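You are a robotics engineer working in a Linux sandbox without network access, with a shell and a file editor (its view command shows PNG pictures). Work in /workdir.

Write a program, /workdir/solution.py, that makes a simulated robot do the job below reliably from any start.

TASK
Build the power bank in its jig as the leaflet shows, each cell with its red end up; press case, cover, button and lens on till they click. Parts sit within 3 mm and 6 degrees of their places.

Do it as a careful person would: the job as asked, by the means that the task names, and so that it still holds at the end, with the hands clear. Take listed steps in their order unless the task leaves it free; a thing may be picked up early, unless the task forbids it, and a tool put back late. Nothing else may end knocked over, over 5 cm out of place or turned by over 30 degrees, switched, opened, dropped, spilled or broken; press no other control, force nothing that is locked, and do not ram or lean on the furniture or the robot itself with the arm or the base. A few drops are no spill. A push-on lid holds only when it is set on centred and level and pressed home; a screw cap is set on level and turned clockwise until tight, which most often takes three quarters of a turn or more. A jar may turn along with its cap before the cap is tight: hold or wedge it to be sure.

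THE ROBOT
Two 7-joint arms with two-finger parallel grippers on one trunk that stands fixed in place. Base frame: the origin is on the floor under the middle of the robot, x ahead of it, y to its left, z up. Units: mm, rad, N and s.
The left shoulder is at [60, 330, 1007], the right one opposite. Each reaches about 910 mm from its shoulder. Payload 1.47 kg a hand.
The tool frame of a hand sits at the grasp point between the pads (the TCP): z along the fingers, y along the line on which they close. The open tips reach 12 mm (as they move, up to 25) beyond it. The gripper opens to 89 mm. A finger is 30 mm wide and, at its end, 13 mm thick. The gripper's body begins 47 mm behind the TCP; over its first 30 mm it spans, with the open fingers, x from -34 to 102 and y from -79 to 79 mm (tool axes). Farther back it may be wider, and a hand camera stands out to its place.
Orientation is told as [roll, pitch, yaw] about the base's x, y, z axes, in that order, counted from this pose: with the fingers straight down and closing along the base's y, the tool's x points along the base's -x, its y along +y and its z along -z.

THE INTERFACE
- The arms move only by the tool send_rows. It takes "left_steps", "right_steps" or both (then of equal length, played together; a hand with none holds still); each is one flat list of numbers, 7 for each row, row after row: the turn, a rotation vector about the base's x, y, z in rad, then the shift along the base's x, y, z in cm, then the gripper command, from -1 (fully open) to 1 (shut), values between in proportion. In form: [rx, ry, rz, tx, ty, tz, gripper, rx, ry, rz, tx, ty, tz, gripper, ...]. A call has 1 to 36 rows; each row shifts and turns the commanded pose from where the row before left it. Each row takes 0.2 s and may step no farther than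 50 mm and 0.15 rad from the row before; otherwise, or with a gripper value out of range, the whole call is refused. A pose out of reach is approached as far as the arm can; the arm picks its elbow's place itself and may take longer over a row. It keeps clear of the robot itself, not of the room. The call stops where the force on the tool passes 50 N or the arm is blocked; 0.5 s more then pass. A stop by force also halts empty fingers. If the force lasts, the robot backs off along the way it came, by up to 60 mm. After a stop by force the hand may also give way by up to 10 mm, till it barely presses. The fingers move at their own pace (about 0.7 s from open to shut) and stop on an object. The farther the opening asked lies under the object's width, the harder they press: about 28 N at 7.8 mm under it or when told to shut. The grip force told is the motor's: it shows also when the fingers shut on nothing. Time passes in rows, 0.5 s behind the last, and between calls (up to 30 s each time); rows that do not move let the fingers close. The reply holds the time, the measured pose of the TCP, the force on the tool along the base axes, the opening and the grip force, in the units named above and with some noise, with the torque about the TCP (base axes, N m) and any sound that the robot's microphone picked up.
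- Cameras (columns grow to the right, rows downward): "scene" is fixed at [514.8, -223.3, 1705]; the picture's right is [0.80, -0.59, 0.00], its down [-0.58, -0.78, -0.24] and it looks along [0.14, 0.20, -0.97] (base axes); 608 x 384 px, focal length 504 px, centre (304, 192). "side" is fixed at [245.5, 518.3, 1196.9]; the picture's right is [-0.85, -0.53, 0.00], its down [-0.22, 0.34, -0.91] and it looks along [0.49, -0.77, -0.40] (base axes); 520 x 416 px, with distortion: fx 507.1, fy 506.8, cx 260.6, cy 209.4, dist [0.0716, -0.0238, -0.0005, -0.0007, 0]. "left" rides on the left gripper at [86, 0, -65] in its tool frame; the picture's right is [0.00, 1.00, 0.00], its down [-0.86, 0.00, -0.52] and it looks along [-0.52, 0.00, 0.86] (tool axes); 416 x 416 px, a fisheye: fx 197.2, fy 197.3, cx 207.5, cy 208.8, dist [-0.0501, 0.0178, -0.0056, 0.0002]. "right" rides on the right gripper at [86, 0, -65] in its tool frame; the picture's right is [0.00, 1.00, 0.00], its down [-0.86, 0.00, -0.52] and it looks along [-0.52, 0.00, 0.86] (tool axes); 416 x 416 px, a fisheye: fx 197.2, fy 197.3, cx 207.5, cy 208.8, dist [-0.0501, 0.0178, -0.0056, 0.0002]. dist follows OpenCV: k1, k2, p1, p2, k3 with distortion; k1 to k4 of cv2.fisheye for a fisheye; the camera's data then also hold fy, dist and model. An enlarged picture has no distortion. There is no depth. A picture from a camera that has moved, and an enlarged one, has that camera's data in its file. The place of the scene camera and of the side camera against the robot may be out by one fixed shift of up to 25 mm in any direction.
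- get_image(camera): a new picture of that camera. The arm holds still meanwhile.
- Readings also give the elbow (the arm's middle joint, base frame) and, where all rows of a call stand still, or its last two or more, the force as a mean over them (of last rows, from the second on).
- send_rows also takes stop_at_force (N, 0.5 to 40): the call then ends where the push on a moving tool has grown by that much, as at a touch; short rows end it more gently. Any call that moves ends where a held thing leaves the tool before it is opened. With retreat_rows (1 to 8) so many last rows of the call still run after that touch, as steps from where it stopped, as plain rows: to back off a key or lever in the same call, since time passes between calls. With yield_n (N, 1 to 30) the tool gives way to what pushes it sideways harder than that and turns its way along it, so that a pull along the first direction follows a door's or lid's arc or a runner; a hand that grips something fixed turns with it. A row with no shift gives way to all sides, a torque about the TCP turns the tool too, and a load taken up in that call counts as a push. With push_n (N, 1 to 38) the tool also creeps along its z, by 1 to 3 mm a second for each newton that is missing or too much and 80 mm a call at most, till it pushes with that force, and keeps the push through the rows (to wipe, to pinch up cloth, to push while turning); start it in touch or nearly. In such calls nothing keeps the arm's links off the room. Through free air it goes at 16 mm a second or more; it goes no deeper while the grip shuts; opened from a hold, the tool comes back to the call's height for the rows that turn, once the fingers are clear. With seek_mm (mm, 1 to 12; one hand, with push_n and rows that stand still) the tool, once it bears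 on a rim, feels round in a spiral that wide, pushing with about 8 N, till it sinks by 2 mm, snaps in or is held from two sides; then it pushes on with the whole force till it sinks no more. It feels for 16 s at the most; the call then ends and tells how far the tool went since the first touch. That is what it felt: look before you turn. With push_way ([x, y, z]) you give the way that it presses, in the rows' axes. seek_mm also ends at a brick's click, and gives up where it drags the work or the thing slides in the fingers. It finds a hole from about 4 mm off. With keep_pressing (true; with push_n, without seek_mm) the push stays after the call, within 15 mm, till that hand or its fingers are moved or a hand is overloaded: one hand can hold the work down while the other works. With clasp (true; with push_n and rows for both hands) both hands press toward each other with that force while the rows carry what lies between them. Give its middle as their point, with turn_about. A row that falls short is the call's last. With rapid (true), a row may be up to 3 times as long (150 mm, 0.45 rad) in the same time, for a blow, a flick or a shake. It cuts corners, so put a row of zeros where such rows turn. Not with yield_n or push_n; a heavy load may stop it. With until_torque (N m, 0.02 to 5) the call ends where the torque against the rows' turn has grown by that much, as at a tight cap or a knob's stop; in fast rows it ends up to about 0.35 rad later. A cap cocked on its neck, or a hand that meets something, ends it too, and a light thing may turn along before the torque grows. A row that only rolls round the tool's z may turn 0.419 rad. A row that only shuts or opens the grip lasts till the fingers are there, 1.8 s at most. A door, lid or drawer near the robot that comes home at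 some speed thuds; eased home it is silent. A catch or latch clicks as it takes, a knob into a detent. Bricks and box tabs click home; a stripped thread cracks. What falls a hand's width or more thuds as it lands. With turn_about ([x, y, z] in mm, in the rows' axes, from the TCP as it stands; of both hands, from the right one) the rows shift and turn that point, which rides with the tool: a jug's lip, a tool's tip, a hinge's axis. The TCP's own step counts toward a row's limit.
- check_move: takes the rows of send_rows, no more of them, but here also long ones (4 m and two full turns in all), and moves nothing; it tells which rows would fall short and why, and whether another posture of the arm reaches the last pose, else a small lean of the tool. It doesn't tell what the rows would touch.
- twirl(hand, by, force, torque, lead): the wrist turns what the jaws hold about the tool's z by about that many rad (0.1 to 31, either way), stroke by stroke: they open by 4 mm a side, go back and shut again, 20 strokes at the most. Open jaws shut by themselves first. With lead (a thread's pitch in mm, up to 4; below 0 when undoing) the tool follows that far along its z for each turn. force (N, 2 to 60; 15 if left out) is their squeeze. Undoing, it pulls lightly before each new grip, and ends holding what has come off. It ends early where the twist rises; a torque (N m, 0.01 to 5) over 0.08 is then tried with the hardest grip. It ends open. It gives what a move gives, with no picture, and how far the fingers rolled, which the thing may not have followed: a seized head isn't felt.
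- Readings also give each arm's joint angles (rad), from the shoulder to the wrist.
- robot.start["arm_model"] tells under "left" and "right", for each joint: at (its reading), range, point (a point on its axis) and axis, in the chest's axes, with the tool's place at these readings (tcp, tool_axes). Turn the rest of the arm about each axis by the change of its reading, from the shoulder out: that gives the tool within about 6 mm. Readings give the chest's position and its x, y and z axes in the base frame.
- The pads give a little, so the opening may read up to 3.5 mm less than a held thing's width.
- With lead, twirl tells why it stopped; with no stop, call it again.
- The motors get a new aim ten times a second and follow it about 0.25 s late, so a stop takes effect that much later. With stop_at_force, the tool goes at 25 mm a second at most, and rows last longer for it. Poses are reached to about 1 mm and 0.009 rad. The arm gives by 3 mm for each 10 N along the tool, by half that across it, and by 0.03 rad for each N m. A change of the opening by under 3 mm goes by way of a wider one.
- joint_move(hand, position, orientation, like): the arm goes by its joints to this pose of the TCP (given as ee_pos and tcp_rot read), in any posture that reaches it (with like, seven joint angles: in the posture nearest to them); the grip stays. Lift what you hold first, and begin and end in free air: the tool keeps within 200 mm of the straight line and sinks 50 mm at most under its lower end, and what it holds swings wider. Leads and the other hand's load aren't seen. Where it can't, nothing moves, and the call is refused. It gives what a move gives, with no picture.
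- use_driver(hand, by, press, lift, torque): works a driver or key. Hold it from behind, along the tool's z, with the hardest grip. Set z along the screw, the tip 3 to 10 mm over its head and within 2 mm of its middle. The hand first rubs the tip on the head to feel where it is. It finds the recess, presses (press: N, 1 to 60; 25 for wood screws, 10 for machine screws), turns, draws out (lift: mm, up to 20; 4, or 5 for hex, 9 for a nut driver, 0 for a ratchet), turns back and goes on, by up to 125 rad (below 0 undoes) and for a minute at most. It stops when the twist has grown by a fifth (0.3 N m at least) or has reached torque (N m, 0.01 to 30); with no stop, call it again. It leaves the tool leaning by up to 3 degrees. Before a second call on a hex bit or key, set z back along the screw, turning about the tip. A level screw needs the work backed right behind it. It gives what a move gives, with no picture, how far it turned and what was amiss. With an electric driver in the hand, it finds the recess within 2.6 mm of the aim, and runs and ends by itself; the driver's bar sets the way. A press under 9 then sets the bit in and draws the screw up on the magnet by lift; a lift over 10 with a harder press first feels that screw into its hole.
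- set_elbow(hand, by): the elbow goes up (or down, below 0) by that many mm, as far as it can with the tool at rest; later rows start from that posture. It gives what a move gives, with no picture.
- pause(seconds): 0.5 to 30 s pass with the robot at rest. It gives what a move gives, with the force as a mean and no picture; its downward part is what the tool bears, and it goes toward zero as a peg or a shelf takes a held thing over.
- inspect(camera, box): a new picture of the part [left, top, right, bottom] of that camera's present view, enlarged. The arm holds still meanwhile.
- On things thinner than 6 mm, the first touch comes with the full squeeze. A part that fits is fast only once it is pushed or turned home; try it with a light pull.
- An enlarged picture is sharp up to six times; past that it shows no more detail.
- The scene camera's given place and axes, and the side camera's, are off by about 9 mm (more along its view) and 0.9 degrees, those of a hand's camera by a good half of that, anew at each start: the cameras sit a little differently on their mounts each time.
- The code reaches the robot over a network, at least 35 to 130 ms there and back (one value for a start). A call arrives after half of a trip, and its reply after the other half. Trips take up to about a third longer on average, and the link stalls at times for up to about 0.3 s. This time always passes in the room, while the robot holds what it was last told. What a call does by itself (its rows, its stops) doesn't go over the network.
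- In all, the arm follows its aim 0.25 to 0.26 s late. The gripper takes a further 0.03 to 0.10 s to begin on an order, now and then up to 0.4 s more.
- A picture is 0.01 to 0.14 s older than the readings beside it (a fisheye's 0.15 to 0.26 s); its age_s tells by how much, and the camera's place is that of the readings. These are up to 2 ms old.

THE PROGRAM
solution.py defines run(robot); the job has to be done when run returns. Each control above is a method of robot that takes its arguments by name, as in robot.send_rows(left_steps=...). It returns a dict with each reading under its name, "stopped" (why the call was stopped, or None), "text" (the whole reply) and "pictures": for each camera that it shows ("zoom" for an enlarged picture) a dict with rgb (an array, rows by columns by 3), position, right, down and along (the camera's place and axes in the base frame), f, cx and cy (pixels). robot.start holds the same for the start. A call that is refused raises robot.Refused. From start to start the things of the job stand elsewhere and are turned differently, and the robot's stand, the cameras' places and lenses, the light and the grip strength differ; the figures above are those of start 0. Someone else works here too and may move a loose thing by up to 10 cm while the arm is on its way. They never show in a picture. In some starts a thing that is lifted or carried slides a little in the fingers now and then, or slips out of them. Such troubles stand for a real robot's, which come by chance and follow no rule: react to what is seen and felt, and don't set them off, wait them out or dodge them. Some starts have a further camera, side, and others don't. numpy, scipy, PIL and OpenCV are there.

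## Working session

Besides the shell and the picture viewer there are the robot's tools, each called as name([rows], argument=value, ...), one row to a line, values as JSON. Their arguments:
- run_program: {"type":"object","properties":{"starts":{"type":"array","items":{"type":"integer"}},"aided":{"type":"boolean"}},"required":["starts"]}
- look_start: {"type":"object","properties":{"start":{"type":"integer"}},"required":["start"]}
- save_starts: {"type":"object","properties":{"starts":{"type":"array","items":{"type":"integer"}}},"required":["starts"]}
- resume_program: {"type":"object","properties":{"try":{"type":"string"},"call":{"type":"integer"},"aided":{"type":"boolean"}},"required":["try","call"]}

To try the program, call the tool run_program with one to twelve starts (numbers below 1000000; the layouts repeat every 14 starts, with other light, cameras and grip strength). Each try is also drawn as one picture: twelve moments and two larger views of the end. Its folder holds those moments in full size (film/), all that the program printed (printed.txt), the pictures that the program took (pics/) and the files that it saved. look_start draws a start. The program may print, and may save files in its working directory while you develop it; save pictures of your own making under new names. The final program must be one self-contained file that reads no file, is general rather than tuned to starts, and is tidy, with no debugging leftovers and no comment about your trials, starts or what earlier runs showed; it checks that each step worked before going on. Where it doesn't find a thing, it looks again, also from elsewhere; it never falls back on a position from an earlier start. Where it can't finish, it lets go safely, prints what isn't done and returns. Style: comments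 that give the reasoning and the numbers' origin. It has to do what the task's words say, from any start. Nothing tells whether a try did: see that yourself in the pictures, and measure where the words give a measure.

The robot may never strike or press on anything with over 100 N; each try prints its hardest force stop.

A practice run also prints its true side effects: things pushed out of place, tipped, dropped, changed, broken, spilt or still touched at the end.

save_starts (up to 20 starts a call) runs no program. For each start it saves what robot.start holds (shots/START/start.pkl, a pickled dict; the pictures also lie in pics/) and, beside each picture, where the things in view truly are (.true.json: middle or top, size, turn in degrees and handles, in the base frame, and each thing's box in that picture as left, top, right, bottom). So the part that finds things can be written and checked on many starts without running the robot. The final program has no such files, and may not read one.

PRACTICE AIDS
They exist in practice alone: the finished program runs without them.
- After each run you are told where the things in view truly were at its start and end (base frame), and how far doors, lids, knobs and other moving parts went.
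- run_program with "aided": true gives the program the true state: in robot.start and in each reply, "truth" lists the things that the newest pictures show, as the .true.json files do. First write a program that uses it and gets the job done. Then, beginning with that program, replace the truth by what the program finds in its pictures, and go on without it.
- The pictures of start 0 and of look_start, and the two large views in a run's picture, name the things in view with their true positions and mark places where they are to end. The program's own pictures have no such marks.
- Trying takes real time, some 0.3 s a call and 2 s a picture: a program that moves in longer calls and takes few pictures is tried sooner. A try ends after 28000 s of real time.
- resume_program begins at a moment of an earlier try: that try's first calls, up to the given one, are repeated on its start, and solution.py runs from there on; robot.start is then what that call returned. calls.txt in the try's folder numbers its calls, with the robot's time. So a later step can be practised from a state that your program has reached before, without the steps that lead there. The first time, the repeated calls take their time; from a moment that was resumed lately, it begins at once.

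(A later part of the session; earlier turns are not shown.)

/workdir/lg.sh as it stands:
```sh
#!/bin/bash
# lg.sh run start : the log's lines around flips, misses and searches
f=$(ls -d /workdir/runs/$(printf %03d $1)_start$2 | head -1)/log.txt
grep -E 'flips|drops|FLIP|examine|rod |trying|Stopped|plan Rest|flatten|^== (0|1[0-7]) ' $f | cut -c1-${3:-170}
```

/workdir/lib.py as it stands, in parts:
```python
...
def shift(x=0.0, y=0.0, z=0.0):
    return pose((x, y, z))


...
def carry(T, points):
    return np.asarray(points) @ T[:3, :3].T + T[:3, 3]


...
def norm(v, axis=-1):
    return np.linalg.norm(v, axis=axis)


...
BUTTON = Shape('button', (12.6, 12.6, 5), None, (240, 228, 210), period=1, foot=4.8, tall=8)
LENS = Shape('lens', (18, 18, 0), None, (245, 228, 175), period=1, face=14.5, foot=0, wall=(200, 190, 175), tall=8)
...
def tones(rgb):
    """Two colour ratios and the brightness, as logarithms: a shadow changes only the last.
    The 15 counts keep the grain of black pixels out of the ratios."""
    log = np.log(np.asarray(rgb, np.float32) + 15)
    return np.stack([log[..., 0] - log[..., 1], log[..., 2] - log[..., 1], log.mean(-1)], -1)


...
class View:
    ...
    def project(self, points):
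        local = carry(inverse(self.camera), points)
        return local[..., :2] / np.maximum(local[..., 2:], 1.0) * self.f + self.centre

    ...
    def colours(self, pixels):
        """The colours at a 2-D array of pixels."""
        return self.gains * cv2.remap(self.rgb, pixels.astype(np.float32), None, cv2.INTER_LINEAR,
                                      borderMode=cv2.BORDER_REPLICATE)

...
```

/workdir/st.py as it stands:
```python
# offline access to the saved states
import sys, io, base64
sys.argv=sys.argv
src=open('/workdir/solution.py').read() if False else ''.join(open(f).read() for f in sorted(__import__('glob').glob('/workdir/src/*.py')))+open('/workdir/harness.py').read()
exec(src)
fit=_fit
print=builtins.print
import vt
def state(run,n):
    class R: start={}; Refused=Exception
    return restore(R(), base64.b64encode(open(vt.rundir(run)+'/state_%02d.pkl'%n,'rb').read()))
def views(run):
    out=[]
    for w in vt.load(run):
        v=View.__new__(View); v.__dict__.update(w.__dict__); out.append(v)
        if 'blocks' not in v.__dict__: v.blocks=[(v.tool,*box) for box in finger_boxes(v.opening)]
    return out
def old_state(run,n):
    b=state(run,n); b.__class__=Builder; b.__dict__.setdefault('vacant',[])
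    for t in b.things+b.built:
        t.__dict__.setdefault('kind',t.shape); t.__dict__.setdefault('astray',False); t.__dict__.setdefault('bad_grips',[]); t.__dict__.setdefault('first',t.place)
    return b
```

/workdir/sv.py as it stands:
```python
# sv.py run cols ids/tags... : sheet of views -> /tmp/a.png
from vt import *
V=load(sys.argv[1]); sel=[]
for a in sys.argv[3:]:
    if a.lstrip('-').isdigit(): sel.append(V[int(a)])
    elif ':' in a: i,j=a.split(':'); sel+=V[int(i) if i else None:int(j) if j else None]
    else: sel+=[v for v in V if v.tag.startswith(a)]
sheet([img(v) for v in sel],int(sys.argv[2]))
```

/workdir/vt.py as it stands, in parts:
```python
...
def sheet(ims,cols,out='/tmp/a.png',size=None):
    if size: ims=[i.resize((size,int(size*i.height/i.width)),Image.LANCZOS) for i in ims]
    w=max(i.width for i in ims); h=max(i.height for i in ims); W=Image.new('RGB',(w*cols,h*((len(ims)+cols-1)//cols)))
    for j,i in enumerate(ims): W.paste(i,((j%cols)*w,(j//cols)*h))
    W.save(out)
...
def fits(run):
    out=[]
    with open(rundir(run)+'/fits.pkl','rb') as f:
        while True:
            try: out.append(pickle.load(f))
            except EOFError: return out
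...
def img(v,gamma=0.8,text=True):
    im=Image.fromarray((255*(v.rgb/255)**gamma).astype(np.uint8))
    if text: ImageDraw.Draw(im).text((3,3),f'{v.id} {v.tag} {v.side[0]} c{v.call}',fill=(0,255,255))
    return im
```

run_program(starts=[40,41,42,43,44])

```text
start 40: the program ran to its end; ended at 1803 s after 820 calls; force stops 0; side effects: none; picture: runs/034_start40/film.png
truly, at the start (base frame, mm): blue contact plate middle [573.0, 58.0, 745.0], turned -82.0 degrees; grey cell spacer middle [569.0, -294.0, 748.0], turned -109.0 degrees; round cell middle [711.0, -41.0, 773.0], turned -93.0 degrees; round cell middle [709.0, -91.0, 773.0], turned -93.0 degrees; round cell middle [707.0, -141.0, 773.0], turned -93.0 degrees; round cell middle [705.0, -191.0, 773.0], turned -93.0 degrees; round cell middle [663.0, -39.0, 773.0], turned -93.0 degrees; round cell middle [661.0, -89.0, 773.0], turned -93.0 degrees; round cell middle [659.0, -139.0, 773.0], turned -93.0 degrees; round cell middle [657.0, -189.0, 773.0], turned -93.0 degrees; black cell spacer middle [653.0, 54.0, 747.0], turned -80.0 degrees; red contact plate middle [649.0, -296.0, 745.0], turned -100.0 degrees; insulating plate middle [728.0, 69.0, 744.0], turned -83.0 degrees; power board middle [775.0, -59.0, 742.0], turned -75.0 degrees; orange case middle [764.0, -295.0, 774.0], turned -87.0 degrees; top cover middle [846.0, -195.0, 740.0], turned -94.0 degrees
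truly, at the end (base frame, mm): blue contact plate middle [593.0, -118.0, 750.0], turned -90.0 degrees; grey cell spacer middle [592.0, -118.0, 761.0], turned -90.0 degrees; round cell middle [582.0, -150.0, 783.0], turned -95.0 degrees; round cell middle [582.0, -129.0, 783.0], turned -95.0 degrees; round cell middle [582.0, -107.0, 783.0], turned -103.0 degrees; round cell middle [603.0, -150.0, 783.0], turned -88.0 degrees; round cell middle [582.0, -86.0, 783.0], turned -94.0 degrees; round cell middle [603.0, -129.0, 783.0], turned -89.0 degrees; round cell middle [603.0, -107.0, 783.0], turned -95.0 degrees; round cell middle [603.0, -86.0, 783.0], turned -94.0 degrees; black cell spacer middle [592.0, -118.0, 815.0], turned -90.0 degrees; red contact plate middle [592.0, -118.0, 817.0], turned -91.0 degrees; insulating plate middle [593.0, -118.0, 819.0], turned -90.0 degrees; power board middle [592.0, -117.0, 825.0], turned -90.0 degrees; orange case middle [592.0, -118.0, 794.0], turned -90.0 degrees; top cover middle [592.0, -118.0, 831.0], turned -90.0 degrees
the right arm stopped in row 6 (right hand): the held thing left the tool; the commanded pose is now the measured one; trying again
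the top cover is not where it was seen; trying again
Traceback (most recent call last):
  File "solution.py", line 1678, in run
    builder.steps()
    ~~~~~~~~~~~~~^^
  File "solution.py", line 1791, in _st
    _steps(self)
    ~~~~~~^^^^^^
  File "solution.py", line 1661, in steps
    self.install(Seat(shape, top, 3, cover[2, 3] - 1.6, [thing for thing in self.built if thing.kind is BUTTON]))
    ~~~~~~~~~~~~^^^^^^^^^^^^^^^^^^^^^^^^^^^^^^^^^^^^^^^^^^^^^^^^^^^^^^^^^^^^^^^^^^^^^^^^^^^^^^^^^^^^^^^^^^^^^^^^^
  File "solution.py", line 1816, in _inst
    return _install(self, seat)
  File "solution.py", line 1531, in install
    views = self.locate(thing) if thing.shape is not CELL or thing.astray or missed else []
            ~~~~~~~~~~~^^^^^^^
  File "solution.py", line 1153, in locate
    raise Failure(f'the {thing.kind.name} was not found')
<run_path>.Failure: the lens was not found
Stopped: the lens was not found. Not done: lens.

start 41: the program ran to its end; ended at 2076 s after 951 calls; force stops 0; side effects: none; picture: runs/034_start41/film.png
truly, at the start (base frame, mm): blue contact plate middle [582.0, 68.0, 745.0], turned -90.0 degrees; grey cell spacer middle [572.0, -306.0, 748.0], turned -88.0 degrees; round cell middle [746.0, -59.0, 773.0], turned -98.0 degrees; round cell middle [739.0, -109.0, 773.0], turned -98.0 degrees; round cell middle [732.0, -158.0, 773.0], turned -98.0 degrees; round cell middle [724.0, -208.0, 773.0], turned -98.0 degrees; round cell middle [698.0, -52.0, 773.0], turned -98.0 degrees; round cell middle [691.0, -102.0, 773.0], turned -98.0 degrees; round cell middle [684.0, -151.0, 773.0], turned -98.0 degrees; round cell middle [677.0, -201.0, 773.0], turned -98.0 degrees; black cell spacer middle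 [680.0, 41.0, 747.0], turned -88.0 degrees; red contact plate middle [653.0, -300.0, 745.0], turned -94.0 degrees; insulating plate middle [745.0, 67.0, 745.0], turned -90.0 degrees; power board middle [817.0, -29.0, 749.0], turned -87.0 degrees; orange case middle [747.0, -298.0, 774.0], turned -87.0 degrees; top cover middle [819.0, -181.0, 740.0], turned -83.0 degrees
truly, at the end (base frame, mm): blue contact plate middle [592.0, -119.0, 750.0], turned -91.0 degrees; grey cell spacer middle [591.0, -119.0, 761.0], turned -90.0 degrees; round cell middle [746.0, -59.0, 773.0], turned -98.0 degrees; round cell middle [738.0, -109.0, 773.0], turned -98.0 degrees; round cell middle [580.0, -87.0, 783.0], turned -101.0 degrees; round cell middle [602.0, -151.0, 783.0], turned -94.0 degrees; round cell middle [660.0, -47.0, 746.0], turned 145.0 degrees; round cell middle [602.0, -129.0, 783.0], turned -99.0 degrees; round cell middle [602.0, -108.0, 783.0], turned -101.0 degrees; round cell middle [602.0, -86.0, 783.0], turned -96.0 degrees; black cell spacer middle [680.0, 41.0, 747.0], turned -88.0 degrees; red contact plate middle [653.0, -300.0, 745.0], turned -94.0 degrees; insulating plate middle [745.0, 67.0, 745.0], turned -90.0 degrees; power board middle [817.0, -29.0, 749.0], turned -87.0 degrees; orange case middle [747.0, -298.0, 774.0], turned -87.0 degrees; top cover middle [819.0, -181.0, 740.0], turned -83.0 degrees
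the right arm stopped in row 7 (right hand): the held thing left the tool; the commanded pose is now the measured one; trying again
a finger landed before it got round the cell; trying again
something was in the way of the hand; trying again
something was in the way of the hand; trying again
something was in the way of the hand; trying again
something was in the way of the hand; trying again
something was in the way of the hand; trying again
something was in the way of the hand; trying again
a finger landed before it got round the cell; trying again
something was in the way of the hand; trying again
something was in the way of the hand; trying again
something was in the way of the hand; trying again
something was in the way of the hand; trying again
something was in the way of the hand; trying again
Traceback (most recent call last):
  File "solution.py", line 1678, in run
    builder.steps()
    ~~~~~~~~~~~~~^^
  File "solution.py", line 1791, in _st
    _steps(self)
    ~~~~~~^^^^^^
  File "solution.py", line 1654, in steps
    pins = self.upright(self.install(Seat(BLACK, self.upright(self.fill(grey), 79.4), 10.2)), 79.4)
                                                              ~~~~~~~~~^^^^^^
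  File "solution.py", line 1633, in fill
    self.install(Seat(CELL, free[0], 22, self.mat + 79))
    ~~~~~~~~~~~~^^^^^^^^^^^^^^^^^^^^^^^^^^^^^^^^^^^^^^^^
  File "solution.py", line 1816, in _inst
    return _install(self, seat)
  File "solution.py", line 1542, in install
    raise Failure(f'the {seat.shape.name} could not be put in')
<run_path>.Failure: the cell could not be put in
Stopped: the cell could not be put in. Not done: cell, black cell spacer, red contact plate, insulating plate, power board, orange case, top cover, button, lens.

start 42: the program ran to its end; ended at 1011 s after 441 calls; force stops 0; side effects: none; picture: runs/034_start42/film.png
truly, at the start (base frame, mm): blue contact plate middle [573.0, 61.0, 745.0], turned -84.0 degrees; grey cell spacer middle [593.0, -289.0, 748.0], turned -92.0 degrees; round cell middle [707.0, -58.0, 773.0], turned -87.0 degrees; round cell middle [710.0, -108.0, 773.0], turned -87.0 degrees; round cell middle [712.0, -157.0, 773.0], turned -87.0 degrees; round cell middle [715.0, -207.0, 773.0], turned -87.0 degrees; round cell middle [659.0, -60.0, 773.0], turned -87.0 degrees; round cell middle [662.0, -110.0, 773.0], turned -87.0 degrees; round cell middle [665.0, -160.0, 773.0], turned -87.0 degrees; round cell middle [667.0, -210.0, 773.0], turned -87.0 degrees; black cell spacer middle [672.0, 61.0, 747.0], turned -107.0 degrees; red contact plate middle [663.0, -306.0, 745.0], turned -85.0 degrees; insulating plate middle [743.0, 60.0, 745.0], turned -90.0 degrees; power board middle [825.0, 23.0, 742.0], turned -112.0 degrees; orange case middle [738.0, -300.0, 774.0], turned -94.0 degrees; top cover middle [777.0, -152.0, 740.0], turned -95.0 degrees
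truly, at the end (base frame, mm): blue contact plate middle [592.0, -117.0, 750.0], turned -90.0 degrees; grey cell spacer middle [593.0, -118.0, 761.0], turned -90.0 degrees; round cell middle [582.0, -150.0, 783.0], turned -87.0 degrees; round cell middle [582.0, -129.0, 783.0], turned -87.0 degrees; round cell middle [582.0, -107.0, 783.0], turned -87.0 degrees; round cell middle [582.0, -86.0, 783.0], turned -90.0 degrees; round cell middle [604.0, -150.0, 783.0], turned -86.0 degrees; round cell middle [604.0, -129.0, 783.0], turned -86.0 degrees; round cell middle [603.0, -107.0, 783.0], turned -87.0 degrees; round cell middle [603.0, -86.0, 783.0], turned -86.0 degrees; black cell spacer middle [593.0, -118.0, 815.0], turned -90.0 degrees; red contact plate middle [596.0, -294.0, 738.0], turned -60.0 degrees; insulating plate middle [743.0, 60.0, 745.0], turned -90.0 degrees; power board middle [825.0, 23.0, 742.0], turned -112.0 degrees; orange case middle [738.0, -300.0, 774.0], turned -94.0 degrees; top cover middle [777.0, -152.0, 740.0], turned -95.0 degrees
Traceback (most recent call last):
  File "solution.py", line 1678, in run
    builder.steps()
    ~~~~~~~~~~~~~^^
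  File "solution.py", line 1791, in _st
    _steps(self)
    ~~~~~~^^^^^^
  File "solution.py", line 1656, in steps
    self.install(Seat(shape, pins @ shift(z=height), 10.8 - height, pins[2, 3]))
    ~~~~~~~~~~~~^^^^^^^^^^^^^^^^^^^^^^^^^^^^^^^^^^^^^^^^^^^^^^^^^^^^^^^^^^^^^^^^
  File "solution.py", line 1816, in _inst
    return _install(self, seat)
  File "solution.py", line 1535, in install
    there = seat.holds(thing) or self.bring(thing, seat, views, not missed or gap(seen_at, thing.pose) > 2)
                                 ~~~~~~~~~~^^^^^^^^^^^^^^^^^^^^^^^^^^^^^^^^^^^^^^^^^^^^^^^^^^^^^^^^^^^^^^^^
  File "solution.py", line 1568, in bring
    raise Failure(f'no hand gets at the {thing.kind.name}')
<run_path>.Failure: no hand gets at the red contact plate
Stopped: no hand gets at the red contact plate. Not done: red contact plate, insulating plate, power board, orange case, top cover, button, lens.

start 43: the program ran to its end; ended at 1283 s after 603 calls; force stops 0; side effects: none; picture: runs/034_start43/film.png
truly, at the start (base frame, mm): blue contact plate middle [559.0, 64.0, 744.0], turned -87.0 degrees; grey cell spacer middle [583.0, -298.0, 748.0], turned -91.0 degrees; round cell middle [700.0, -51.0, 773.0], turned -91.0 degrees; round cell middle [699.0, -101.0, 773.0], turned -91.0 degrees; round cell middle [698.0, -151.0, 773.0], turned -91.0 degrees; round cell middle [697.0, -201.0, 773.0], turned -91.0 degrees; round cell middle [652.0, -50.0, 773.0], turned -91.0 degrees; round cell middle [651.0, -100.0, 773.0], turned -91.0 degrees; round cell middle [650.0, -150.0, 773.0], turned -91.0 degrees; round cell middle [649.0, -200.0, 773.0], turned -91.0 degrees; black cell spacer middle [671.0, 62.0, 747.0], turned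 -80.0 degrees; red contact plate middle [664.0, -297.0, 745.0], turned -98.0 degrees; insulating plate middle [754.0, 66.0, 745.0], turned -92.0 degrees; power board middle [774.0, -39.0, 742.0], turned -82.0 degrees; orange case middle [750.0, -298.0, 774.0], turned -91.0 degrees; top cover middle [820.0, -183.0, 740.0], turned -81.0 degrees
truly, at the end (base frame, mm): blue contact plate middle [593.0, -118.0, 750.0], turned -90.0 degrees; grey cell spacer middle [592.0, -118.0, 761.0], turned -90.0 degrees; round cell middle [581.0, -151.0, 783.0], turned -86.0 degrees; round cell middle [581.0, -129.0, 783.0], turned -92.0 degrees; round cell middle [581.0, -107.0, 783.0], turned -85.0 degrees; round cell middle [603.0, -150.0, 783.0], turned -92.0 degrees; round cell middle [581.0, -86.0, 783.0], turned -92.0 degrees; round cell middle [603.0, -129.0, 783.0], turned -92.0 degrees; round cell middle [603.0, -107.0, 783.0], turned -86.0 degrees; round cell middle [603.0, -86.0, 783.0], turned -92.0 degrees; black cell spacer middle [592.0, -118.0, 815.0], turned -90.0 degrees; red contact plate middle [592.0, -119.0, 817.0], turned -90.0 degrees; insulating plate middle [593.0, -119.0, 819.0], turned -90.0 degrees; power board middle [592.0, -119.0, 825.0], turned -90.0 degrees; orange case middle [592.0, -118.0, 794.0], turned -90.0 degrees; top cover middle [592.0, -118.0, 831.0], turned -90.0 degrees
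the grey cell spacer is not where it was seen; trying again
the right arm fell short by 16 mm; trying again
Traceback (most recent call last):
  File "solution.py", line 1536, in install
    if there and self.pressed_home(thing, seat):
                 ~~~~~~~~~~~~~~~~~^^^^^^^^^^^^^
  File "solution.py", line 1609, in pressed_home
    self.press(thing, (7, 13, 20, 30))
    ~~~~~~~~~~^^^^^^^^^^^^^^^^^^^^^^^^
  File "solution.py", line 1477, in press
    arm.move(shift(z=-13) @ target, pace=1, force=force)
    ~~~~~~~~^^^^^^^^^^^^^^^^^^^^^^^^^^^^^^^^^^^^^^^^^^^^
  File "solution.py", line 1727, in _mv
    try: return _move(self, *t, **kw)
                ~~~~~^^^^^^^^^^^^^^^^
  File "solution.py", line 793, in move
    raise Miss(f'the {self.side} arm fell short by {norm(miss[:3]):.0f} mm')
<run_path>.Miss: the right arm fell short by 16 mm

During handling of the above exception, another exception occurred:

Traceback (most recent call last):
  File "solution.py", line 1678, in run
    builder.steps()
    ~~~~~~~~~~~~~^^
  File "solution.py", line 1791, in _st
    _steps(self)
    ~~~~~~^^^^^^
  File "solution.py", line 1661, in steps
    self.install(Seat(shape, top, 3, cover[2, 3] - 1.6, [thing for thing in self.built if thing.kind is BUTTON]))
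    ~~~~~~~~~~~~^^^^^^^^^^^^^^^^^^^^^^^^^^^^^^^^^^^^^^^^^^^^^^^^^^^^^^^^^^^^^^^^^^^^^^^^^^^^^^^^^^^^^^^^^^^^^^^^^
  File "solution.py", line 1816, in _inst
    return _install(self, seat)
  File "solution.py", line 1541, in install
    self.recover(seat)
    ~~~~~~~~~~~~^^^^^^
  File "solution.py", line 1603, in recover
    arm.move(self.over(arm, arm.aim), pace=15)
    ~~~~~~~~^^^^^^^^^^^^^^^^^^^^^^^^^^^^^^^^^^
  File "solution.py", line 1727, in _mv
    try: return _move(self, *t, **kw)
                ~~~~~^^^^^^^^^^^^^^^^
  File "solution.py", line 793, in move
    raise Miss(f'the {self.side} arm fell short by {norm(miss[:3]):.0f} mm')
<run_path>.Miss: the right arm fell short by 12 mm
Stopped: the right arm fell short by 12 mm. Not done: button, lens.

start 44: the program ran to its end; ended at 1357 s after 656 calls; force stops 0; side effects: none; picture: runs/034_start44/film.png
truly, at the start (base frame, mm): blue contact plate middle [560.0, 58.0, 744.0], turned -86.0 degrees; grey cell spacer middle [566.0, -296.0, 748.0], turned -85.0 degrees; round cell middle [714.0, -55.0, 773.0], turned -92.0 degrees; round cell middle [712.0, -105.0, 773.0], turned -92.0 degrees; round cell middle [710.0, -155.0, 773.0], turned -92.0 degrees; round cell middle [708.0, -205.0, 773.0], turned -92.0 degrees; round cell middle [666.0, -53.0, 773.0], turned -92.0 degrees; round cell middle [664.0, -103.0, 773.0], turned -92.0 degrees; round cell middle [662.0, -153.0, 773.0], turned -92.0 degrees; round cell middle [660.0, -203.0, 773.0], turned -92.0 degrees; black cell spacer middle [667.0, 65.0, 747.0], turned -77.0 degrees; red contact plate middle [688.0, -306.0, 742.0], turned -94.0 degrees; insulating plate middle [745.0, 67.0, 745.0], turned -90.0 degrees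; power board middle [809.0, -34.0, 749.0], turned -80.0 degrees; orange case middle [816.0, -298.0, 774.0], turned -83.0 degrees; top cover middle [782.0, -159.0, 740.0], turned -81.0 degrees
truly, at the end (base frame, mm): blue contact plate middle [592.0, -119.0, 750.0], turned -90.0 degrees; grey cell spacer middle [592.0, -118.0, 761.0], turned -90.0 degrees; round cell middle [581.0, -150.0, 783.0], turned -93.0 degrees; round cell middle [582.0, -129.0, 783.0], turned -95.0 degrees; round cell middle [582.0, -108.0, 783.0], turned -89.0 degrees; round cell middle [603.0, -151.0, 783.0], turned -94.0 degrees; round cell middle [582.0, -86.0, 783.0], turned -94.0 degrees; round cell middle [603.0, -129.0, 783.0], turned -95.0 degrees; round cell middle [603.0, -108.0, 783.0], turned -103.0 degrees; round cell middle [603.0, -86.0, 783.0], turned -103.0 degrees; black cell spacer middle [592.0, -118.0, 815.0], turned -90.0 degrees; red contact plate middle [592.0, -119.0, 817.0], turned -90.0 degrees; insulating plate middle [592.0, -118.0, 819.0], turned -90.0 degrees; power board middle [592.0, -118.0, 825.0], turned -90.0 degrees; orange case middle [592.0, -118.0, 794.0], turned -91.0 degrees; top cover middle [592.0, -118.0, 831.0], turned -91.0 degrees
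the left arm stopped in row 4 (left hand): the held thing left the tool; the commanded pose is now the measured one; trying again
The power bank is built.
```

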